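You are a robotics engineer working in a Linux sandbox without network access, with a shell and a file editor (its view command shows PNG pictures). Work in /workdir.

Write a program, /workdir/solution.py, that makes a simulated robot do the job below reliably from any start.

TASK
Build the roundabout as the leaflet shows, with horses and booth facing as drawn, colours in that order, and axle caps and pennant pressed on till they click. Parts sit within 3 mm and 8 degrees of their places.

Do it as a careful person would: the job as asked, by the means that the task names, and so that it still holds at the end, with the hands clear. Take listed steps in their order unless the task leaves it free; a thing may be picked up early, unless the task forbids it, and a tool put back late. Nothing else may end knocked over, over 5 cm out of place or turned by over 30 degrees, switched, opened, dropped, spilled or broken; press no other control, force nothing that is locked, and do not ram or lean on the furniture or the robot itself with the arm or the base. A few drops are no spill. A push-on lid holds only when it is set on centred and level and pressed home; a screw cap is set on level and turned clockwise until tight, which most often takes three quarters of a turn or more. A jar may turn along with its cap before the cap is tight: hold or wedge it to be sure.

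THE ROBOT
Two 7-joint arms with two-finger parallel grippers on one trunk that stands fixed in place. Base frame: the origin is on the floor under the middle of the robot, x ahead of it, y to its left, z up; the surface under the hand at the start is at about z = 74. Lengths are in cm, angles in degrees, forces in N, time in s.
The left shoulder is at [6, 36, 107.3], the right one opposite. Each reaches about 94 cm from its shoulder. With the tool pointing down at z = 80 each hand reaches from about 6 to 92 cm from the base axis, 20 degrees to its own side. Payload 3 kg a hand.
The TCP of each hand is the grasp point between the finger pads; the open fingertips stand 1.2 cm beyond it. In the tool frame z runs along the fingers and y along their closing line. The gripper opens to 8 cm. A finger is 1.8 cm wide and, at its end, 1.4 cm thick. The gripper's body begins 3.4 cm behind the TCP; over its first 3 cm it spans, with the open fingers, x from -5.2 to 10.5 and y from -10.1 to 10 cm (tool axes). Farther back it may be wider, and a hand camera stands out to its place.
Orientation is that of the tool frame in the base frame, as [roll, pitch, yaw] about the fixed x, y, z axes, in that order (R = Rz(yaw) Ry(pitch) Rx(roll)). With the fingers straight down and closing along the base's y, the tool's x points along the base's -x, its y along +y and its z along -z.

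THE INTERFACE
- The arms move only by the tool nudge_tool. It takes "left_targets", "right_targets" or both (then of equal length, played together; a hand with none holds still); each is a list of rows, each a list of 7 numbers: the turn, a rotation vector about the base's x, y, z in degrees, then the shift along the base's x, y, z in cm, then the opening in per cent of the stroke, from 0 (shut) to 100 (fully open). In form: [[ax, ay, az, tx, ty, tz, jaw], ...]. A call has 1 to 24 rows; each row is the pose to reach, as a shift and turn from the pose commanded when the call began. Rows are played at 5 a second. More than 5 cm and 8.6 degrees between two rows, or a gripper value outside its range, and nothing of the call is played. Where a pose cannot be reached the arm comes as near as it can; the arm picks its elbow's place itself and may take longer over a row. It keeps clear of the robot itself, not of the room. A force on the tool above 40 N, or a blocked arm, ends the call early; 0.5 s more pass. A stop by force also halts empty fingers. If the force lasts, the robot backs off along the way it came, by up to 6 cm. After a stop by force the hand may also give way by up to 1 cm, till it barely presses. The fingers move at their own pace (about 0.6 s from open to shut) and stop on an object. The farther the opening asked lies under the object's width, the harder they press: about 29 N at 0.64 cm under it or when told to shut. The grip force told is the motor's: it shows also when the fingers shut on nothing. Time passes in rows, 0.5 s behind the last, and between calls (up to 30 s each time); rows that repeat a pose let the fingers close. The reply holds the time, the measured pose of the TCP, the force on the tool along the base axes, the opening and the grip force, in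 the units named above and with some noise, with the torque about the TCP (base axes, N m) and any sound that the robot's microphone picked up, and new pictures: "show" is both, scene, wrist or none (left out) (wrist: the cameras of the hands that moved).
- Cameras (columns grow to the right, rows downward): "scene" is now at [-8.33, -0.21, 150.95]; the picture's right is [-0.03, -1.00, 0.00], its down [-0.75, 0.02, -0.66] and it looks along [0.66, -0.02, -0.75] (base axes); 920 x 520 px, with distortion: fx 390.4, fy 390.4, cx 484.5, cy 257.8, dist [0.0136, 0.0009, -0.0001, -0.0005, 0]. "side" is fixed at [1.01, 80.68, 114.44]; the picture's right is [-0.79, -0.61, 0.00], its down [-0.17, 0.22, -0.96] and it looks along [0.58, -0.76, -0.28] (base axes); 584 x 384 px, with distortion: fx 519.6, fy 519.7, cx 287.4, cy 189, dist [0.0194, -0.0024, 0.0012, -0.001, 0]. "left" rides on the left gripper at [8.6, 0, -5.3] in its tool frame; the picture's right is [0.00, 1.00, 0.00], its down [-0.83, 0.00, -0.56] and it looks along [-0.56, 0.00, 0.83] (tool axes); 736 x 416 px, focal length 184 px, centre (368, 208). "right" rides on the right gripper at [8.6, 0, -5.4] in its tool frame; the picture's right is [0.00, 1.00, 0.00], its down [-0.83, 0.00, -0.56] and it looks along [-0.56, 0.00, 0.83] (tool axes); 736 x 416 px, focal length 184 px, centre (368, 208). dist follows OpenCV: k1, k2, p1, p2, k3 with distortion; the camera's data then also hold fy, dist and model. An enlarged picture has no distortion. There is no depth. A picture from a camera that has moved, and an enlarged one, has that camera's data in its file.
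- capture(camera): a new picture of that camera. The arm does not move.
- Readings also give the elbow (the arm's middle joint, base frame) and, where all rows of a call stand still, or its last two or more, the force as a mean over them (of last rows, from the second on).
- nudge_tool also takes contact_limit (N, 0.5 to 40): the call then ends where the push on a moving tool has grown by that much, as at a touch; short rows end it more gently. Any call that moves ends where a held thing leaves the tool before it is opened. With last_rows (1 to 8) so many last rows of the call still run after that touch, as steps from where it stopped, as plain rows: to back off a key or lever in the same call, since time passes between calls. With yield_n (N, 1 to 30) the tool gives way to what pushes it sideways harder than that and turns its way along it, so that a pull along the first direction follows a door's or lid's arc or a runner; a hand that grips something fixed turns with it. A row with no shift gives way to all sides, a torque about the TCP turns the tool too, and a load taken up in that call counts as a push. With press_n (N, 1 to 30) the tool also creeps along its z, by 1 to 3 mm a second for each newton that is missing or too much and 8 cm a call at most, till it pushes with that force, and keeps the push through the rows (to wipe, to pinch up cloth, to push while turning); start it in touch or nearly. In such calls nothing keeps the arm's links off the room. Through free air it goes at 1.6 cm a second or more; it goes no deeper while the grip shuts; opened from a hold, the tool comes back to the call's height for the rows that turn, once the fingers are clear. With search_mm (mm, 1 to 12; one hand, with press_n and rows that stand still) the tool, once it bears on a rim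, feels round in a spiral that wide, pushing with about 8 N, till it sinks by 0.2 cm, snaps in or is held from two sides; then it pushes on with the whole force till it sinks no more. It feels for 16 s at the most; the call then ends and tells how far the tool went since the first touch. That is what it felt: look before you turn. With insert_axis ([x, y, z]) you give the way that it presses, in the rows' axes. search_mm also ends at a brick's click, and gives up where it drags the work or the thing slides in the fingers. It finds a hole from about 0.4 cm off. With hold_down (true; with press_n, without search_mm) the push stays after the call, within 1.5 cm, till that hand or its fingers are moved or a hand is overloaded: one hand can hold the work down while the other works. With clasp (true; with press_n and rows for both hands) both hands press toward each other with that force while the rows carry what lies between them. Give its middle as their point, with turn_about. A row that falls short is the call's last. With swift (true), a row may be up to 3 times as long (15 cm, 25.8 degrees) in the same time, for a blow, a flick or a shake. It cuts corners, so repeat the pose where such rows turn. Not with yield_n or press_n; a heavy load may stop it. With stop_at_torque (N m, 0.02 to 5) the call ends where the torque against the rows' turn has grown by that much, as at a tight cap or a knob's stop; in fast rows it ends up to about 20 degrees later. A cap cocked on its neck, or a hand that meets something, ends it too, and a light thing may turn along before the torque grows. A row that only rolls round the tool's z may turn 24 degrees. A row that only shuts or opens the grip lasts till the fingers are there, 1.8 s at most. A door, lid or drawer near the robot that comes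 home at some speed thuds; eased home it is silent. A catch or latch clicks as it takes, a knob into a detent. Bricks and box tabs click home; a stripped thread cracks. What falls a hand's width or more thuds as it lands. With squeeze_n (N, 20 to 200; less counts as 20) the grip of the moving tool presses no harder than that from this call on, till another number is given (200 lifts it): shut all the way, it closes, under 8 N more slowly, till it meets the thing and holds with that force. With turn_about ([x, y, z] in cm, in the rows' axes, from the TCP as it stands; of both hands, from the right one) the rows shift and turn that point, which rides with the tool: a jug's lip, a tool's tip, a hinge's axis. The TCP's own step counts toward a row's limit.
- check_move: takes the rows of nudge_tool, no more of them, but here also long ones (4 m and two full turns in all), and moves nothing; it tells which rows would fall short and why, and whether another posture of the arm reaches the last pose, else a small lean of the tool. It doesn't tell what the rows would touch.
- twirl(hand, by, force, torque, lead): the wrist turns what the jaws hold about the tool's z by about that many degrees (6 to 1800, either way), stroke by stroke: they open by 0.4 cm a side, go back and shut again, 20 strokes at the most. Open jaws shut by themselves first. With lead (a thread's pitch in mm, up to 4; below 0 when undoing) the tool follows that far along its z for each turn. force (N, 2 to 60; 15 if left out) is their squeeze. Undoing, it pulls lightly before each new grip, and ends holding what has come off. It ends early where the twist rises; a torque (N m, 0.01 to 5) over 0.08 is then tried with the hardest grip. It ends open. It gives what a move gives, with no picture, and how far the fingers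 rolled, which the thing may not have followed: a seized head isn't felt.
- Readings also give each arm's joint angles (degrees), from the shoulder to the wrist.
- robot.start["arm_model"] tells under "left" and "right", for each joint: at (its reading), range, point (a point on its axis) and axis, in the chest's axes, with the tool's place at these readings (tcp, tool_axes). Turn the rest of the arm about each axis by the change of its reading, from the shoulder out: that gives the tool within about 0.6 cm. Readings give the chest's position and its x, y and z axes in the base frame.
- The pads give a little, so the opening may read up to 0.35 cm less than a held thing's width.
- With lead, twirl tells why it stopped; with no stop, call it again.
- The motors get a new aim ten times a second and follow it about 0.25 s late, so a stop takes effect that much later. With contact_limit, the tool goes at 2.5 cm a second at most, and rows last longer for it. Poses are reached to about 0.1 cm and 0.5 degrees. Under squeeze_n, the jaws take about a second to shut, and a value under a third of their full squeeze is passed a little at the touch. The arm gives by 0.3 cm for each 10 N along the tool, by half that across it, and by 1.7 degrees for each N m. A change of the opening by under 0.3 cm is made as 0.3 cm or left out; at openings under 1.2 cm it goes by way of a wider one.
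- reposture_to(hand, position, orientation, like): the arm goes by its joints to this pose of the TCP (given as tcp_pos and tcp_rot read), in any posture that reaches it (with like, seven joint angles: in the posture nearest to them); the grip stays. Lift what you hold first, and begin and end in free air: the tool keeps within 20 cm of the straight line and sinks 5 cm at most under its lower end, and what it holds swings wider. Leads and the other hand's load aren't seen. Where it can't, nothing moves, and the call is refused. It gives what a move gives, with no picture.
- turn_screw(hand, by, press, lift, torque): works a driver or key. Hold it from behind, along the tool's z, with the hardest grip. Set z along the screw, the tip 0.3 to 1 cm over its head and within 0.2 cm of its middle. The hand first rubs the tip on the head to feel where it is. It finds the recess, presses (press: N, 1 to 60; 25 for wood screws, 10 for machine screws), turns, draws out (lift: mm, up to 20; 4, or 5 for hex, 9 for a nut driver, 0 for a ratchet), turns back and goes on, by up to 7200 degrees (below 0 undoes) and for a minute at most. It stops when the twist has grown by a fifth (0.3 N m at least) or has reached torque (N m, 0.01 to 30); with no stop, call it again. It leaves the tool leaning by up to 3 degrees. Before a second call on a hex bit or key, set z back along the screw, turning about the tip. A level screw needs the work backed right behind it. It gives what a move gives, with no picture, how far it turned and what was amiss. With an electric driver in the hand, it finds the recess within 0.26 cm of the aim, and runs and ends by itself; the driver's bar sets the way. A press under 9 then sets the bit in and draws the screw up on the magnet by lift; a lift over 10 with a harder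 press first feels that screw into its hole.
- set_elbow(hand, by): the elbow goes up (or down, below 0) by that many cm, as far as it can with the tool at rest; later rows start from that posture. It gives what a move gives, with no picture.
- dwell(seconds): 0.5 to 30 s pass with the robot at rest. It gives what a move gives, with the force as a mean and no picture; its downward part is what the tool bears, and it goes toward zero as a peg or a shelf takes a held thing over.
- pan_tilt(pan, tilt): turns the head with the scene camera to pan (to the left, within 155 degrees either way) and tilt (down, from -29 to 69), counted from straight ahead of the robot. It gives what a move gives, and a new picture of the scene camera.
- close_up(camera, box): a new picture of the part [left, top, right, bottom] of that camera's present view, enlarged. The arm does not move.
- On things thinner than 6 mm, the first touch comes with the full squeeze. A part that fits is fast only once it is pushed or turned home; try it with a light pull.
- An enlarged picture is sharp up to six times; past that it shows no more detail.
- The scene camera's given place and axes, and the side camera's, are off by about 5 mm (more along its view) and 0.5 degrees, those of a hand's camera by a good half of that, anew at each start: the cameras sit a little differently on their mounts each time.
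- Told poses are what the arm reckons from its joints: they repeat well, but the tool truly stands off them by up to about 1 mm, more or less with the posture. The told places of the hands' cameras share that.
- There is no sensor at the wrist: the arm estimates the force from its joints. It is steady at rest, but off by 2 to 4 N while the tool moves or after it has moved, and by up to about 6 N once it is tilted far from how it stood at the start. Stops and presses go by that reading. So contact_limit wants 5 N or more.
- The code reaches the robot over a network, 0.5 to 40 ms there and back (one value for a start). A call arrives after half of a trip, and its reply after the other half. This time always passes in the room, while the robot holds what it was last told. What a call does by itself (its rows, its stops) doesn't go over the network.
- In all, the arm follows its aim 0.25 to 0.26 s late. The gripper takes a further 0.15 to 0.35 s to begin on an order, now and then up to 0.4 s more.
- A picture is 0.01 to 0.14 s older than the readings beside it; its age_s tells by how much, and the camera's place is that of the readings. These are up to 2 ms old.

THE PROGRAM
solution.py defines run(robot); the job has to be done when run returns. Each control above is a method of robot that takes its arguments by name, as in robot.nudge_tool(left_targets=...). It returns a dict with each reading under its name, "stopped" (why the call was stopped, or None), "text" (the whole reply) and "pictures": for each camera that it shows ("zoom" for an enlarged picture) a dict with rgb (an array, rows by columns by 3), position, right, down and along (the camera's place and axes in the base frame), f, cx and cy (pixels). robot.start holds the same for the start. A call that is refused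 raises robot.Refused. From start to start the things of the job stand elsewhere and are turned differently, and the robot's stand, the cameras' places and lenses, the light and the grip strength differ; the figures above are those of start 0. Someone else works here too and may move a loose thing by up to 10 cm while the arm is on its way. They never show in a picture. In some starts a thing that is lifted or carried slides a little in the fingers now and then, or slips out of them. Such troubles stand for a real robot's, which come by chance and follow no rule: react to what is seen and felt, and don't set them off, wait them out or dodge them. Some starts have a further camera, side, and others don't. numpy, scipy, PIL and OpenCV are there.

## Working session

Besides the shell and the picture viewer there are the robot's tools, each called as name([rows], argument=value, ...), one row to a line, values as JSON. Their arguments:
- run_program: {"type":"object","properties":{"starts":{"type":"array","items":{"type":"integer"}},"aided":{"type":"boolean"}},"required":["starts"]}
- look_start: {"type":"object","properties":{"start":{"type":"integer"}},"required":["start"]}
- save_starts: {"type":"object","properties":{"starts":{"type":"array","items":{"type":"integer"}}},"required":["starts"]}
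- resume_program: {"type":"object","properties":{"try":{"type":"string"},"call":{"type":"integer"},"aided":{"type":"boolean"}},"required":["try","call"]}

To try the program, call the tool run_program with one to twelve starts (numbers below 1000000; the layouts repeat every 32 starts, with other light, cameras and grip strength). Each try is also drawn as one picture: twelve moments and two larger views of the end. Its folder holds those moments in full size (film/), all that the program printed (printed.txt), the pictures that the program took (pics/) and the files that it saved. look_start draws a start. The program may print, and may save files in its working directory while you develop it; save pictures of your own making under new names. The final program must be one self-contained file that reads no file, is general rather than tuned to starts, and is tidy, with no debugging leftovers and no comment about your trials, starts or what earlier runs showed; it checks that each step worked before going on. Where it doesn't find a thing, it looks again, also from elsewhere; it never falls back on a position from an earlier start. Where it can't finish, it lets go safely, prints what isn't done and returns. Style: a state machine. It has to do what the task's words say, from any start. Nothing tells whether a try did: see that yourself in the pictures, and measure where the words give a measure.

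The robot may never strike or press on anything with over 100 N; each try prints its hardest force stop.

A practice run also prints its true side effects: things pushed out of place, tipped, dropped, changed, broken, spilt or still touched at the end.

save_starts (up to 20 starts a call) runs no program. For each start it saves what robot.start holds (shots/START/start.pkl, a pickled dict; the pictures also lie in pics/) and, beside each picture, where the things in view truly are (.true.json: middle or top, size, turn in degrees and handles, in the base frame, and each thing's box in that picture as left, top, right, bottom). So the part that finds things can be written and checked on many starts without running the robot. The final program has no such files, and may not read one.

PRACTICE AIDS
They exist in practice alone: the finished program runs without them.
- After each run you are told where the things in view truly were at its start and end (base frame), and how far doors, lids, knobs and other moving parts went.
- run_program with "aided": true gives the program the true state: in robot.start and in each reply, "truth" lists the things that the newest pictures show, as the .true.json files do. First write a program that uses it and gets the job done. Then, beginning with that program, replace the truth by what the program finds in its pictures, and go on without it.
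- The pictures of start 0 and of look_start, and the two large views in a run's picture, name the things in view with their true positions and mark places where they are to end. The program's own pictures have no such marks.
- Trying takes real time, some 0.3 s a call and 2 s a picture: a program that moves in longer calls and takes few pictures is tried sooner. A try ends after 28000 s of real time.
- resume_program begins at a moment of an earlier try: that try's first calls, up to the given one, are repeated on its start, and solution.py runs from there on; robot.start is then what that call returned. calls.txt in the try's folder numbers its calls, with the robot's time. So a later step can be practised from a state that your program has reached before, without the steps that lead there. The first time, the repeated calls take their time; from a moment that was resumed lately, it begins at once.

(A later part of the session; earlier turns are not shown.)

```bash
cd /workdir/dev && wc -l src/*.py && cat src/a_geometry.py src/b_parts.py
```

```text
  224 src/a_geometry.py
  211 src/b_parts.py
  267 src/c_fit.py
   23 src/d_scene.py
  247 src/e_find.py
  178 src/f_arm.py
   88 src/g_relief.py
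  307 src/h_plan.py
  533 src/j_job.py
 2078 total
import collections
import copy
import functools
import itertools
from dataclasses import dataclass, replace
from enum import Enum, auto
from typing import NamedTuple

import cv2
import numpy as np
from scipy.ndimage import grey_dilation
from scipy.optimize import least_squares
from scipy.spatial.transform import Rotation

X, Y, Z = np.eye(3)


# ---------------------------------------------------------------------------------------------
# Poses (4 x 4 matrices; cm and degrees)
# ---------------------------------------------------------------------------------------------

def pose(rotation, position):
    matrix = np.eye(4)
    matrix[:3, :3], matrix[:3, 3] = rotation, position
    return matrix


def shift(x=0.0, y=0.0, z=0.0):
    return pose(np.eye(3), (x, y, z))


def turn(axis, degrees=1.0):
    return pose(cv2.Rodrigues(np.radians(np.asarray(axis, float) * degrees))[0], (0, 0, 0))


def inverse(matrix):
    return pose(matrix[:3, :3].T, -matrix[:3, :3].T @ matrix[:3, 3])


def carry(matrix, points):
    return np.asarray(points) @ matrix[:3, :3].T + matrix[:3, 3]


def nudged(matrix, step):
    """The pose shifted by step[:3] and turned about its own origin by step[3:], in outer axes."""
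    return pose(turn(step[3:])[:3, :3] @ matrix[:3, :3], matrix[:3, 3] + step[:3])


def difference(start, end):
    """The step that nudges the one pose into the other."""
    spin = Rotation.from_matrix(end[:3, :3] @ start[:3, :3].T).as_rotvec(degrees=True)
    return np.concatenate([end[:3, 3] - start[:3, 3], spin])


def distance(start, end):
    """How far apart two poses are, ten degrees counting as a centimetre."""
    return length(difference(start, end) * (1, 1, 1, 0.1, 0.1, 0.1))


def raised(matrix, rise):
    return shift(z=rise) @ matrix


def spun(matrix, degrees, about):
    """The pose turned about the vertical through a point."""
    return shift(*about) @ turn(Z, degrees) @ shift(*np.negative(about)) @ matrix


def length(vector):
    return np.linalg.norm(vector, axis=-1)


def unit(vector):
    return vector / np.maximum(length(vector), 1e-12)[..., None]


def heading(vector):
    return np.degrees(np.arctan2(vector[1], vector[0]))


def wrapped(degrees, period=360.0):
    return (degrees + period / 2) % period - period / 2


def tilt(matrix):
    """The angle between a pose's z axis and the vertical."""
    return np.degrees(np.arccos(np.clip(matrix[2, 2], -1, 1)))


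# ---------------------------------------------------------------------------------------------
# Meshes
# ---------------------------------------------------------------------------------------------

RED, TEAL, GOLD, PURPLE, CREAM, GREY = range(6)


def lathe(profile, colours, at=(0.0, 0.0), sides=24):
    """A solid turned from a closed (radius, height) profile that runs outward along its foot.

    There is one colour for all, or one for each stretch of the profile; a tuple gives stripes."""
    angles = np.arange(sides) * 2 * np.pi / sides
    vertices = [(at[0] + max(r, 1e-3) * np.cos(a), at[1] + max(r, 1e-3) * np.sin(a), z)
                for r, z in profile for a in angles]
    faces = []
    for low in range(len(profile)):
        high = (low + 1) % len(profile)
        colour = colours[low] if isinstance(colours, list) else colours
        stripes = colour if isinstance(colour, tuple) else (colour,)
        for side in range(sides):
            following = (side + 1) % sides
            corners = [low * sides + side, low * sides + following,
                       high * sides + following, high * sides + side]
            faces.append((corners, stripes[side * len(stripes) // sides]))
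    return np.array(vertices), faces


def prism(outline, low, high, colour, frame=np.eye(4)):
    """A solid drawn out along the frame's z from an anticlockwise outline."""
    count = len(outline)
    vertices = carry(frame, [(x, y, z) for z in (low, high) for x, y in outline])
    faces = [(list(range(count))[::-1], colour), (list(range(count, 2 * count)), colour)]
    faces += [([i, (i + 1) % count, count + (i + 1) % count, count + i], colour)
              for i in range(count)]
    return vertices, faces


def rectangle(half_x, half_y, corner=0.0, steps=1, at=(0.0, 0.0)):
    """An outline with square, cut (one step) or rounded corners."""
    angles = np.linspace(0, np.pi / 2, steps + 1) if corner else [0.0]
    return [(at[0] + sx * (half_x - corner) + corner * np.cos(a + quarter * np.pi / 2),
             at[1] + sy * (half_y - corner) + corner * np.sin(a + quarter * np.pi / 2))
            for quarter, (sx, sy) in enumerate(((1, 1), (-1, 1), (-1, -1), (1, -1)))
            for a in angles]


def circle(radius, at=(0.0, 0.0), sides=12):
    return [(at[0] + radius * np.cos(a), at[1] + radius * np.sin(a))
            for a in np.arange(sides) * 2 * np.pi / sides]


def patch(outline, height, colour, frame=np.eye(4)):
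    """A flat mark, such as the mouth of a hole, that faces along the frame's z."""
    return (carry(frame, [(x, y, height + 0.002) for x, y in outline]),
            [(list(range(len(outline))), colour)])


def triangulate(points, normal):
    """Index triples that fill a flat polygon, by clipping its ears."""
    left, triangles = list(range(len(points))), []
    while len(left) > 4 or (len(left) == 4 and len(points) > 4):
        for k in range(len(left)):
            ear = [left[k - 1], left[k], left[(k + 1) % len(left)]]
            corners = points[ear]
            inward = np.cross(normal, np.roll(corners, -1, axis=0) - corners)
            others = points[[i for i in left if i not in ear]]
            inside = (((others[:, None] - corners) * inward).sum(-1) > 0).all(1)
            if (corners[2] - corners[0]) @ inward[0] > 0 and not inside.any():
                break
        triangles.append(ear)
        left.pop(k)
    return triangles + [[left[0], left[i], left[i + 1]] for i in range(1, len(left) - 1)]


class Mesh:
    """Coloured triangles, and the edges between them that can show in a picture."""

    def __init__(self, *solids):
        triangles, colours, edges = [], [], []
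        for vertices, faces in solids:
            sides = {}
            for corners, colour in faces:
                points = vertices[corners]
                normal = unit(np.cross(points, np.roll(points, -1, axis=0)).sum(0))
                for triple in triangulate(points, normal):
                    triangles.append(points[triple])
                    colours.append(colour)
                for pair in zip(corners, corners[1:] + corners[:1]):
                    sides.setdefault(tuple(sorted(pair)), []).append((normal, colour))
            for (a, b), meeting in sides.items():
                (first, colour), (second, other) = meeting[0], meeting[-1]
                sharp = len(meeting) == 1 or colour != other or first @ second < 0.8
                edges.append(np.concatenate([vertices[a], vertices[b], first, second, [sharp]]))
        triangles, edges = np.array(triangles), np.array(edges)
        areas = length(np.cross(triangles[:, 1] - triangles[:, 0], triangles[:, 2] - triangles[:, 0]))
        self.triangles, self.colours = triangles[areas > 1e-3], np.array(colours)[areas > 1e-3]
        self.starts, self.ends = edges[:, 0:3], edges[:, 3:6]
        self.normals, self.sharp = (edges[:, 6:9], edges[:, 9:12]), edges[:, 12] > 0
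        self.vertices = np.unique(self.triangles.reshape(-1, 3).round(3), axis=0)
        self.middle = (self.vertices.min(0) + self.vertices.max(0)) / 2
        self.radius = length(self.vertices - self.middle).max()

    @functools.cache
    def points(self, spacing):
        """Points all over the surface, about so far apart."""
        cloud = []
        for corners in self.triangles:
            sides = length(corners - np.roll(corners, 1, axis=0))
            apex, left, right = np.roll(corners, -sides.argmin() - 1, axis=0)
            out, over = np.meshgrid(*(np.linspace(0, 1, int(side / spacing) + 2)
                                      for side in (sides.max(), sides.min())))
            cloud.append(apex + out.reshape(-1, 1) * (left - apex + over.reshape(-1, 1) * (right - left)))
        cloud = np.concatenate([self.vertices, *cloud])
        cloud = cloud[np.argsort(-length(cloud - self.middle), kind="stable")]
        return cloud[np.unique(np.floor(cloud / spacing), axis=0, return_index=True)[1]]


def cast(triangles, rays):
    """Along each ray from the origin: how many ray lengths to the first triangle, and which."""
    a, b, c = triangles.transpose(1, 0, 2)
    normals = np.cross(b - a, c - a)
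    offsets = (normals * a).sum(1)
    facing = np.flatnonzero(offsets < 0)
    depth, which = np.full(len(rays), np.inf), np.full(len(rays), -1)
    a, b, c = a[facing], b[facing], c[facing]
    single = rays.astype(np.float32)
    inside = np.ones((len(rays), len(facing)), bool)
    for first, second in ((a, b), (b, c), (c, a)):
        inside &= single @ np.cross(first, second).astype(np.float32).T <= 0
    ray, face = np.nonzero(inside)
    face = facing[face]
    reach = offsets[face] / np.minimum((normals[face] * rays[ray]).sum(1), -1e-12)
    order = np.argsort(-reach)
    depth[ray[order]], which[ray[order]] = reach[order], face[order]
    return depth, which


# ---------------------------------------------------------------------------------------------
# The kit. A part's origin is the middle of its foot. The base's origin is the foot of the mast,
# with x to the right and y to the back as the leaflet draws it.
# ---------------------------------------------------------------------------------------------

TABLE_HEIGHT = 74.0
PLATE_HEIGHT, MAST_HEIGHT, AXLE_HEIGHT, PIN_HEIGHT = 2.0, 13.0, 2.8, 0.9
IDLER_AXLE, CRANK_AXLE, BOOTH_PLACE = (5.5, 0.0), (8.6, 0.0), (8.3, 4.4)
HOLE_PITCH, DECK_FLOOR, HORSE_RING = 1.27, 0.2, 4.6
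FRONT = turn(X, 90)


def polar(radius, degrees):
    return radius * np.cos(np.radians(degrees)), radius * np.sin(np.radians(degrees))


def hub(radius, bore, low, high, colour=GOLD, at=(0.0, 0.0)):
    return lathe([(bore, low), (radius, low), (radius, high - 0.045), (radius - 0.045, high),
                  (bore, high)], colour, at)


def pin(radius, low, high, at, colour=GREY):
    return lathe([(0, low), (radius, low), (radius, high - 0.17), (radius / 2, high), (0, high)],
                 colour, at, 12)


def base_mesh():
    outline = rectangle(8.69, 6.0, 0.5, 3, at=(1.7, 0.0))
    holes = [(1.7 + HOLE_PITCH * i, HOLE_PITCH * j) for i in range(-6, 7) for j in range(-4, 5)
             if j or i not in (-2, -1, 3, 5, 6)]
    return Mesh(prism(outline, -PLATE_HEIGHT, -0.004, GREY), patch(outline, -0.004, PURPLE),
                *(patch(circle(0.21, at, 10), 0, GREY) for at in holes),
                pin(0.3, 0, MAST_HEIGHT, (0, 0)),
                *(hub(0.49, 0.2, 0, 0.78, at=at) for at in (IDLER_AXLE, CRANK_AXLE)),
                *(pin(0.2, 0.78, AXLE_HEIGHT, at) for at in (IDLER_AXLE, CRANK_AXLE)),
                *(pin(0.2, 0, PIN_HEIGHT, np.add(BOOTH_PLACE, (x, 0))) for x in (-0.8, 0.8)))


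def gear_mesh(radius, hub_radius, bore, height, holes, hole_radius, hole_ring):
    disc = lathe([(hub_radius, 0), (radius, 0), (radius, 0.24), (hub_radius, 0.24)], GOLD, sides=36)
    return Mesh(disc, hub(hub_radius, bore, 0, height),
                *(patch(circle(hole_radius, polar(hole_ring, 360 * k / holes), 16), 0.24, GREY)
                  for k in range(holes)))


def deck_mesh():
    floor = lathe([(1.1, 0), (6.2, 0), (6.2, DECK_FLOOR), (5.89, DECK_FLOOR), (1.1, DECK_FLOOR)],
                  [PURPLE, PURPLE, PURPLE, CREAM, CREAM], sides=60)
    pins = [carry(turn(Z, 60 * k), (x, -HORSE_RING, 0))[:2] for k in range(6) for x in (-0.9, 0.9)]
    return Mesh(floor, hub(1.1, 0.35, 0, 2.0), *(pin(0.15, DECK_FLOOR, PIN_HEIGHT, at) for at in pins),
                *(patch(circle(0.22, polar(2.54, 30 * k), 10), DECK_FLOOR, GREY) for k in range(12)))


def horse_mesh(colour):
    body = [(-1.5, 1.18), (-1.34, 1.22), (-0.83, 1.94), (0.61, 1.94), (1.11, 1.62), (0.98, 1.31),
            (1.23, 1.21), (1.4, 1.72), (1.02, 2.08), (1.1, 2.92), (1.52, 2.74), (1.7, 2.87),
            (1.15, 3.54), (1.05, 3.87), (0.9, 3.52), (0.3, 2.82), (-0.75, 2.76), (-1.25, 2.65),
            (-1.61, 2.77), (-1.7, 1.96), (-1.36, 2.52), (-1.13, 2.01)]
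    saddle = rectangle(0.385, 0.35, 0.1, at=(-0.205, 2.57))
    return Mesh(prism(rectangle(1.51, 0.705, 0.3), 0, 0.77, CREAM),
                *(patch(circle(0.185, (x, 0)), 0.77, GREY) for x in (-0.9, 0.9)),
                prism(circle(0.187), 0.77, 1.94, GOLD), prism(body, -0.5, 0.5, colour, FRONT),
                prism(saddle, -0.53, 0.53, GOLD, FRONT))


def booth_mesh():
    return Mesh(prism(rectangle(1.4, 1.0, 0.1), 0, 3.2, CREAM),
                prism([(-1.5, 3.2), (1.5, 3.2), (0, 4.28)], -1.1, 1.1, RED, FRONT),
                patch(rectangle(0.95, 0.54, 0.25, 2, at=(0, 2.17)), 1.0, GREY, FRONT),
                patch(rectangle(1.0, 0.44, at=(0, 0.86)), 1.0, RED, FRONT))


def crank_mesh():
    wheel = [(0.25, 0.875), (1.754, 0.875), (1.8, 0.921), (1.8, 1.024), (1.754, 1.07), (0.25, 1.07)]
    handle = [(0, 1.07), (0.345, 1.07), (0.345, 2.86), (0.25, 2.97), (0, 2.97)]
    return Mesh(lathe(wheel, RED, sides=32), lathe(handle, GREY, (1.35, 0), 16),
                lathe([(0.25, 0), (1.265, 0), (1.265, 0.875), (0.25, 0.875)], GREY))


def drum_mesh(colour):
    return Mesh(lathe([(0.33, 0), (1.2, 0), (1.2, 2.19), (0.33, 2.19)], (colour, CREAM) * 6))


def canopy_mesh():
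    return Mesh(lathe([(0.9, 0), (5.71, 0), (5.71, 0.57), (0.9, 1.8)], (RED, CREAM) * 8, sides=48),
                hub(0.9, 0.34, 1.6, 2.65))


def cap_mesh():
    return Mesh(lathe([(0, 0.85), (0.24, 0.85), (0.24, 0), (0.605, 0), (0.65, 0.045), (0.65, 0.945),
                       (0.5, 1.1), (0, 1.1)], TEAL))


def pennant_mesh():
    knob = [(0, 0.83), (0.35, 0.83), (0.35, 0), (0.65, 0), (0.7, 0.05), (0.7, 0.96), (0.57, 1.1), (0, 1.1)]
    return Mesh(lathe(knob, GOLD), lathe([(0, 1.1), (0.13, 1.1), (0.13, 3.66), (0.07, 3.72), (0, 3.72)], GOLD, sides=12),
                prism([(0.12, 2.55), (1.7, 3.11), (0.12, 3.63)], -0.02, 0.02, TEAL, FRONT))


class Pinch(NamedTuple):
    """Where the fingers can hold a part."""
    point: tuple
    width: float
    closing: tuple = None   # None where it is round: then any direction across its axis will do
    cost: float = 0.0
    skew: float = 0.0       # by so many degrees the shutting fingers turn it on the table


@dataclass(eq=False)
class Kind:
    """A kind of part: its looks, the ways it can be held and the ways it can lie."""
    name: str
    mesh: Mesh
    colour: int             # the colour that it is first looked for by
    patch_size: tuple       # between what widths (cm) a square of that patch's area lies
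    period: float           # the turn after which it looks the same; 0 for any turn
    pinches: list
    downs: tuple = ()       # its own directions, other than its foot, that can point down at rest
    stands: float = 16.0    # the tilt from which it settles when it is let go

    def rests(self):
        """Its poses on a level top: upright first."""
        rests = [np.eye(4)]
        for down in self.downs:
            lying = pose(Rotation.align_vectors([-Z], [unit(np.array(down, float))])[0].as_matrix(), (0, 0, 0))
            rests.append(shift(z=-carry(lying, self.mesh.vertices)[:, 2].min()) @ lying)
        return rests


def horse_kind(name, colour):
    flanks = [Pinch((-0.1, 0, 2.4), 1.05, Y, abs(skew) / 7, skew) for skew in (0, -18, 18, -32, 32)]
    return Kind(name, horse_mesh(colour), colour, (0.8, 3.2), 360, flanks + [Pinch((0, 0, 2.6), 3.35, X, 5.0)],
                ((0, 1, 0.07), (0, -1, 0.07), (1, 0, -0.07), (-1, 0, -0.1), (-0.38, 0, 0.92)))


def drum_kind(name, colour):
    return Kind(name, drum_mesh(colour), colour, (0.7, 3.0), 60,
                [Pinch((0, 0, 1.45), 2.4), Pinch((0, 0, 1.1), 2.2, Z, 4.0)], (X,), 25.0)


BASE = base_mesh()
BOOTH = Kind("pay booth", booth_mesh(), RED, (1.0, 4.0), 360,
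             [Pinch((0, 0, 1.85), width, closing, abs(skew) / 5, skew)
              for width, closing in ((2.0, Y), (2.8, X)) for skew in (0, -15, 15)],
             ((0, 1, -0.03), (0, -1, -0.03), (1, 0, -0.03), (-1, 0, -0.03), (0.58, 0, 0.81), (-0.58, 0, 0.81)))
COLLAR = Kind("thrust collar", Mesh(hub(0.9, 0.35, 0, 0.8, GREY)), GREY, (0.2, 1.8), 0,
              [Pinch((0, 0, 0.55), 1.8)], (X,), 40.0)
GEAR = Kind("large gear", gear_mesh(3.54, 0.9, 0.35, 2.4, 6, 0.715, 2.165), GOLD, (3.5, 7.0), 60,
            [Pinch((0, 0, 1.7), 1.8), Pinch((0, 0, 0.12), 7.08, cost=4.0)], (Z, (0.63, 0, 0.78)), 68.0)
IDLER = Kind("idler gear", gear_mesh(1.82, 0.65, 0.24, 1.1, 4, 0.373, 1.14), GOLD, (1.6, 4.2), 90,
             [Pinch((0, 0, 0.8), 1.3), Pinch((0, 0, 0.12), 3.64, cost=4.0)], (Z, (0.57, 0, 0.82)), 68.0)
CRANK = Kind("crank wheel", crank_mesh(), RED, (1.6, 4.0), 360, [Pinch((0, 0, 0.97), 3.6)],
             ((-0.55, 0, 0.83), (0.6, 0.74, 0.31), (0.6, -0.74, 0.31)), 45.0)
CAP = Kind("axle cap", cap_mesh(), TEAL, (0.7, 2.0), 0, [Pinch((0, 0, 0.6), 1.3)], (X, Z), 25.0)
DECK = Kind("deck", deck_mesh(), GOLD, (1.5, 3.5), 60, [Pinch((0, 0, 1.4), 2.2)])
RED_HORSE = horse_kind("red horse", RED)
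TEAL_HORSE = horse_kind("teal horse", TEAL)
YELLOW_HORSE = horse_kind("yellow horse", GOLD)
PURPLE_DRUM = drum_kind("purple drum", PURPLE)
RED_DRUM = drum_kind("red drum", RED)
CANOPY = Kind("canopy", canopy_mesh(), GOLD, (0.9, 2.6), 45, [Pinch((0, 0, 2.35), 1.8)])
PENNANT = Kind("pennant", pennant_mesh(), GOLD, (0.8, 2.2), 360,
               [Pinch((0, 0, 0.55), 1.4), Pinch((0, 0, 1.86), 3.72, Z, 4.0)],
               ((0.36, 0.93, 0), (0.36, -0.93, 0)), 22.0)


@dataclass(eq=False)
class Seat:
    """A part's place in the base's frame."""
    kind: Kind
    pose: np.ndarray
    entry: float            # the height of the tip of the pin that it goes on
    fall: float = 0.15      # how far it may slide down after it is let go
    pressed: bool = False
    on_deck: bool = False

    @property
    def on_mast(self):
        return self.entry == MAST_HEIGHT


DECK_HEIGHT = 3.2


def mast_seat(kind, height):
    return Seat(kind, shift(z=height), MAST_HEIGHT, fall=3.0)


def horse_seat(kind, slot):
    where = turn(Z, 60 * slot) @ shift(0, -HORSE_RING, DECK_HEIGHT + DECK_FLOOR)
    return Seat(kind, where, DECK_HEIGHT + PIN_HEIGHT, on_deck=True)


# The leaflet's steps, in their order. The slots count anticlockwise from the front of the deck.
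SEATS = [
    Seat(BOOTH, shift(*BOOTH_PLACE), PIN_HEIGHT), mast_seat(COLLAR, 0.0),
    mast_seat(GEAR, 0.8), Seat(IDLER, shift(*IDLER_AXLE, 0.8), AXLE_HEIGHT, fall=0.5),
    Seat(CRANK, shift(*CRANK_AXLE, 0.8), AXLE_HEIGHT, fall=0.5),
    *(Seat(CAP, shift(*axle, 1.92), AXLE_HEIGHT, fall=0.0, pressed=True) for axle in (IDLER_AXLE, CRANK_AXLE)),
    mast_seat(DECK, DECK_HEIGHT),
    horse_seat(RED_HORSE, 3), horse_seat(RED_HORSE, 0),
    horse_seat(YELLOW_HORSE, 2), horse_seat(YELLOW_HORSE, 5),
    horse_seat(TEAL_HORSE, 4), horse_seat(TEAL_HORSE, 1),
    mast_seat(PURPLE_DRUM, 5.2), mast_seat(RED_DRUM, 7.4),
    mast_seat(CANOPY, 9.6),
    Seat(PENNANT, shift(z=12.25), MAST_HEIGHT, fall=0.0, pressed=True),
]
DECK_SEAT = next(seat for seat in SEATS if seat.kind is DECK)
```

```bash
cd /workdir/dev && cat src/f_arm.py src/g_relief.py
```

```text
# ---------------------------------------------------------------------------------------------
# Arms
# ---------------------------------------------------------------------------------------------

STROKE = 8.0
FINGERS_DOWN = turn(Y, 180)


def hand_pose(position, yaw=0.0, lean=0.0):
    """Fingers down, the camera looking toward the yaw; a lean over zero lowers the camera."""
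    return shift(*position) @ turn(Z, yaw) @ turn(Y, -lean) @ FINGERS_DOWN


def hand_yaw(tool):
    return heading(tool[:3, 1]) - 90.0


class Kinematics:
    """The arm's joints as robot.start tells them; works on many postures at once."""

    def __init__(self, start, side):
        model = start["arm_model"][side]
        chest = pose(np.array(start["chest axes"]).T, start["chest position"])
        self.points = carry(chest, model["point"])
        self.axes = unit(np.array(model["axis"]) @ chest[:3, :3].T)
        self.tool = chest @ pose(np.array(model["tool_axes"]).T, model["tcp"])
        self.told, self.limits = np.array(model["at"]), np.array(model["range"])
        self.shoulder = self.points[0]
        self.sense = np.sign(self.axes[0, 2])

    def forward(self, joints):
        """The tool's pose, and a point and the axis of each joint."""
        frame = np.tile(np.eye(4), (len(joints), 1, 1))
        points, axes = [], []
        for point, axis, angle in zip(self.points, self.axes, np.radians(joints - self.told).T):
            points.append(frame[:, :3, :3] @ point + frame[:, :3, 3])
            axes.append(frame[:, :3, :3] @ axis)
            step = np.tile(np.eye(4), (len(joints), 1, 1))
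            step[:, :3, :3] = Rotation.from_rotvec(angle[:, None] * axis).as_matrix()
            step[:, :3, 3] = point - step[:, :3, :3] @ point
            frame = frame @ step
        return frame @ self.tool, np.stack(points, 1), np.stack(axes, 1)

    def bearing(self, position):
        return heading((np.asarray(position) - self.shoulder).T)

    def wrist_turn(self, tool):
        """The hand's yaw, counted on the branch that the last joint's range allows."""
        middle = self.bearing(tool[:3, 3]) - self.sense * self.limits[6].mean()
        return middle + wrapped(hand_yaw(tool) - middle)

    def seed(self, tool):
        """The plain posture, elbow up, from which a pose is sought."""
        bearing = self.bearing(tool[:3, 3] - WRIST_LENGTH * tool[:3, 2])
        swing = self.sense * bearing / 2
        return [swing, 15, swing, 115, 0, 45, self.sense * (bearing - self.wrist_turn(tool))]

    def links(self, joints):
        """The middles of balls that fill the elbow, the forearm and the wrist."""
        _, points, axes = self.forward(joints)
        elbow, wrist, hand = points[:, 3], points[:, 5], points[:, 6]
        back = axes[:, 4] * np.sign(((elbow - wrist) * axes[:, 4]).sum(1, keepdims=True))
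        return np.stack([hand, (hand + wrist) / 2, elbow - 6 * axes[:, 3], elbow + 6 * axes[:, 3],
                         *(wrist + along * back for along in range(0, 36, 5)),
                         *(wrist + along * back + aside * axes[:, 5] for along in (0, 6, 12) for aside in (-7, 7))], 1)

    def solve(self, tools, seeds=None, rounds=14):
        """Joint angles for the poses, and by how much each pose is missed."""
        tools = np.array(tools)
        joints = np.array([self.seed(tool) for tool in tools] if seeds is None else seeds, float)
        for _ in range(rounds):
            reached, points, axes = self.forward(joints)
            spin = Rotation.from_matrix(tools[:, :3, :3] @ reached[:, :3, :3].transpose(0, 2, 1))
            miss = np.concatenate([tools[:, :3, 3] - reached[:, :3, 3], 20 * spin.as_rotvec()], 1)
            slopes = np.concatenate([np.cross(axes, reached[:, None, :3, 3] - points), 20 * axes], 2)
            gram = slopes.transpose(0, 2, 1) @ slopes + 2.0 * np.eye(6)
            step = np.degrees(slopes @ np.linalg.solve(gram, miss[..., None]))[..., 0]
            joints += step / np.maximum(1, np.abs(step).max(1, keepdims=True) / 20)
        return joints, length(miss)


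WRIST_LENGTH, STRAIGHT_ELBOW = 20.7, 27.0


class Slipped(Exception):
    """What a hand held has left its fingers."""


class Arm:
    """One arm with its gripper and its hand camera."""

    def __init__(self, robot, side):
        self.robot, self.side = robot, side
        self.kinematics = Kinematics(robot.start, side)
        self.jaw, self.clicked = STROKE, False
        self.offset = np.eye(4)     # from the base frame as this arm reckons it to the common one
        self.park = hand_pose((40, 37 * np.sign(self.kinematics.shoulder[1]), 122))
        self.read(robot.start)
        self.aim = self.tool        # the pose that the motors were last given
        self.mount = inverse(self.tool) @ told_camera(robot.start["pictures"][side])
        self.table_hue = None

    def read(self, reply):
        side = self.side
        spin = Rotation.from_euler("xyz", reply[f"{side}_tcp_rot"], degrees=True)
        self.tool = self.offset @ pose(spin.as_matrix(), reply[f"{side}_tcp_pos"])
        self.joints = np.array(reply[f"{side}_joint angles"])
        self.opening = reply[f"{side}_opening"]
        self.force = np.array(reply[f"{side}_force"])
        self.stopped = reply["stopped"]
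        self.clicked |= any(word in (reply.get("heard") or "") for word in ("snap", "click"))
        if "left the tool" in (self.stopped or ""):
            self.aim = self.tool
            raise Slipped

    def rows(self, tools):
        return {f"{self.side}_targets": [[*map(float, np.roll(difference(self.aim, tool), 3)), 100 * self.jaw / STROKE]
                                         for tool in tools]}

    def reaches(self, tool):
        """Whether the robot finds that the arm can go straight to a pose."""
        return "every row is in reach" in self.robot.check_move(**self.rows([tool]))["text"]

    def swing(self, tool, joints):
        """Goes by the joints to a pose in a given posture; tells whether it got there."""
        angles = Rotation.from_matrix(tool[:3, :3]).as_euler("xyz", degrees=True)
        try:
            self.read(self.robot.reposture_to(hand=self.side, position=(inverse(self.offset) @ tool)[:3, 3].tolist(),
                                              orientation=angles.tolist(), like=joints.tolist()))
        except self.robot.Refused:
            return False
        arrived = not self.stopped and distance(tool, self.tool) < 0.3
        self.aim = tool if arrived else self.tool
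        return arrived

    def grip(self, jaw):
        self.move(self.aim, jaw=jaw, rest=4)

    @property
    def fingers(self):
        return [(FINGER, self.tool @ where) for where in finger_poses(self.opening)]

    def move(self, tool, jaw=None, stride=4.5, rest=1, **options):
        """Goes straight to a pose and rests there for some rows; tells whether it got there."""
        self.jaw = self.jaw if jaw is None else float(np.clip(jaw, 0, STROKE))
        step = difference(self.aim, tool)
        count = int(np.ceil(max(length(step[:3]) / stride, length(step[3:]) / 8.0, 1e-3)))
        way = [nudged(self.aim, step * index / count) for index in range(1, count + 1)] + [tool] * rest
        while way:
            batch, way = way[:24], way[24:]
            self.read(self.robot.nudge_tool(**self.rows(batch), **options))
            if self.stopped or "press_n" in options or distance(batch[-1], self.tool) > 0.4:
                self.aim = self.tool
                return False
            self.aim = batch[-1] if way else nudged(tool, 0.25 * difference(tool, self.tool))
        return True

    def look(self, points=None, margin=0.0):
        """A picture of the hand camera, enlarged so that it just shows the points."""
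        if points is None:
            picture = self.robot.capture(camera=self.side)["pictures"][self.side]
        else:
            whole = View(self.robot.start["pictures"][self.side], self.tool @ self.mount)
            box = zoom_box(whole, points, margin)
            picture = self.robot.close_up(camera=self.side, box=box)["pictures"]["zoom"]
        return View(picture, self.tool @ self.mount, self.table_hue, self.tool)


def zoom_box(view, points, margin):
    """The part of a view, of the view's own shape, that holds the points and a margin (cm)."""
    local = carry(inverse(view.camera), np.reshape(points, (-1, 3)))
    pixels, border = view.pixels(local), margin * view.focal / np.maximum(local[:, 2:], 1)
    low, high = (np.clip(edge, 0, view.size) for edge in ((pixels - border).min(0), (pixels + border).max(0)))
    half = view.size / 2 * np.clip(((high - low) / view.size).max(), 1 / 6, 1)
    middle = np.clip((low + high) / 2, half, view.size - half)
    return [int(round(edge)) for edge in (*(middle - half), *(middle + half))]


# ---------------------------------------------------------------------------------------------
# What stands in the hands' way: maps of heights over the table's plan
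# ---------------------------------------------------------------------------------------------

CELL, MAP_CORNER, MAP_SHAPE = 0.1, np.array([10.0, -80.0]), np.array([1100, 1500])
WALL_HEIGHT, LEAFLET_HEIGHT = 300.0, 28.0
LINK_RADIUS = 6.5


def cells(points):
    index = ((points[..., :2] - MAP_CORNER) / CELL).astype(int)
    return np.clip(index[..., 0], 0, MAP_SHAPE[0] - 1), np.clip(index[..., 1], 0, MAP_SHAPE[1] - 1)


def disc(radius):
    return cv2.getStructuringElement(cv2.MORPH_ELLIPSE, (2 * round(radius) + 1,) * 2)


def relief(items, margin, headroom):
    """The heights of meshes at their poses, widened and raised by margins."""
    heights = np.zeros(MAP_SHAPE, np.float32)
    for mesh, where in items:
        points = carry(where, mesh.points(0.12))
        np.maximum.at(heights, cells(points), points[:, 2].astype(np.float32))
    return cv2.dilate(heights, disc(margin / CELL)) + np.float32(headroom)


def overhang(heights, poses, points):
    """By how much each pose has to rise so that the points, fixed in it, clear the heights."""
    points, rises = points.astype(np.float32), [np.zeros(0)]
    poses = np.array(poses, np.float32).reshape(-1, 4, 4)
    for first in range(0, len(poses), 200):
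        some = poses[first:first + 200]
        placed = points @ some[:, :3, :3].transpose(0, 2, 1) + some[:, None, :3, 3]
        rises.append((heights[cells(placed)] - placed[..., 2]).max(1))
    return np.concatenate(rises)


class Skyline:
    """Heights, widened so that a travelling hand and its arm keep well clear of them."""

    def __init__(self, heights):
        things = np.where(heights < WALL_HEIGHT, np.maximum(heights, TABLE_HEIGHT), TABLE_HEIGHT)
        self.hand = np.maximum(cv2.dilate(things, disc(1.5 / CELL)) + 1, heights)
        coarse = heights.reshape(MAP_SHAPE[0] // 10, 10, -1, 10).max((1, 3))
        ball = LINK_RADIUS ** 2 - np.add.outer(*[(10 * CELL * np.arange(-7, 8)) ** 2] * 2)
        self.arm = grey_dilation(coarse, footprint=ball > 0, structure=np.sqrt(np.abs(ball)))

    def clears(self, links):
        rows, columns = cells(links)
        return (self.arm[rows // 10, columns // 10] < links[..., 2]).all(-1)


def bare_table(view):
    """The pixels that show nothing but the table."""
    light = view.shades[..., 1]
    plain = cv2.blur(length(view.hues - np.float32(view.table_hue)), (3, 3)) < 0.11
    small = [cv2.resize(image, None, fx=0.1, fy=0.1, interpolation=cv2.INTER_AREA)
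             for image in (light * plain, plain.astype(np.float32))]
    total, count = (cv2.GaussianBlur(image, (0, 0), 4.0) for image in small)
    usual = cv2.resize(total / (count + 1e-6), tuple(view.size))
    plain &= (light > usual - 0.4) & (light < usual + 0.25)
    plain = cv2.morphologyEx(plain.astype(np.uint8), cv2.MORPH_OPEN, disc(2))
    _, labels, stats, _ = cv2.connectedComponentsWithStats(plain, connectivity=4)
    return labels == 1 + stats[1:, cv2.CC_STAT_AREA].argmax()


def clutter(view, known):
    """The heights of what the head sees on the table besides the known pixels, and of the wall.

    Each such thing is taken to rise from its near edge as a leaflet does, and to keep under the
    line of sight to its far edge."""
    step = 4 * CELL
    xs, ys = (corner + step * (np.arange(count // 4) + 0.5) for corner, count in zip(MAP_CORNER, MAP_SHAPE))
    pixels = view.project(np.stack(np.broadcast_arrays(xs[:, None], ys, TABLE_HEIGHT), -1))
    seen = view.shows(pixels, 4)
    bare = (sample((bare_table(view) | known).astype(np.float32), pixels) > 0.5) & seen
    bare = cv2.morphologyEx(bare.astype(np.uint8), cv2.MORPH_CLOSE, np.ones((2, 2))) > 0
    near = np.maximum.accumulate(np.where(bare, xs[:, None], -np.inf))
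    far = np.minimum.accumulate(np.where(bare, xs[:, None], np.inf)[::-1])[::-1]
    heights = np.minimum(1.5 + 1.8 * (xs[:, None] - near), 1.5 + 1.2 * (far - xs[:, None]))
    heights = np.where(bare, 0, np.where(np.isinf(near), -TABLE_HEIGHT, np.minimum(heights, LEAFLET_HEIGHT)))
    heights = cv2.morphologyEx(heights.astype(np.float32), cv2.MORPH_CLOSE, np.ones((1, 11)))
    table = np.flatnonzero(bare.sum(0) * step > 8)
    heights[:, :table[0] + 2], heights[:, table[-1]:] = WALL_HEIGHT, heights[:, table[-1], None]
    return TABLE_HEIGHT + cv2.resize(heights, tuple(MAP_SHAPE[::-1]), interpolation=cv2.INTER_NEAREST)
```

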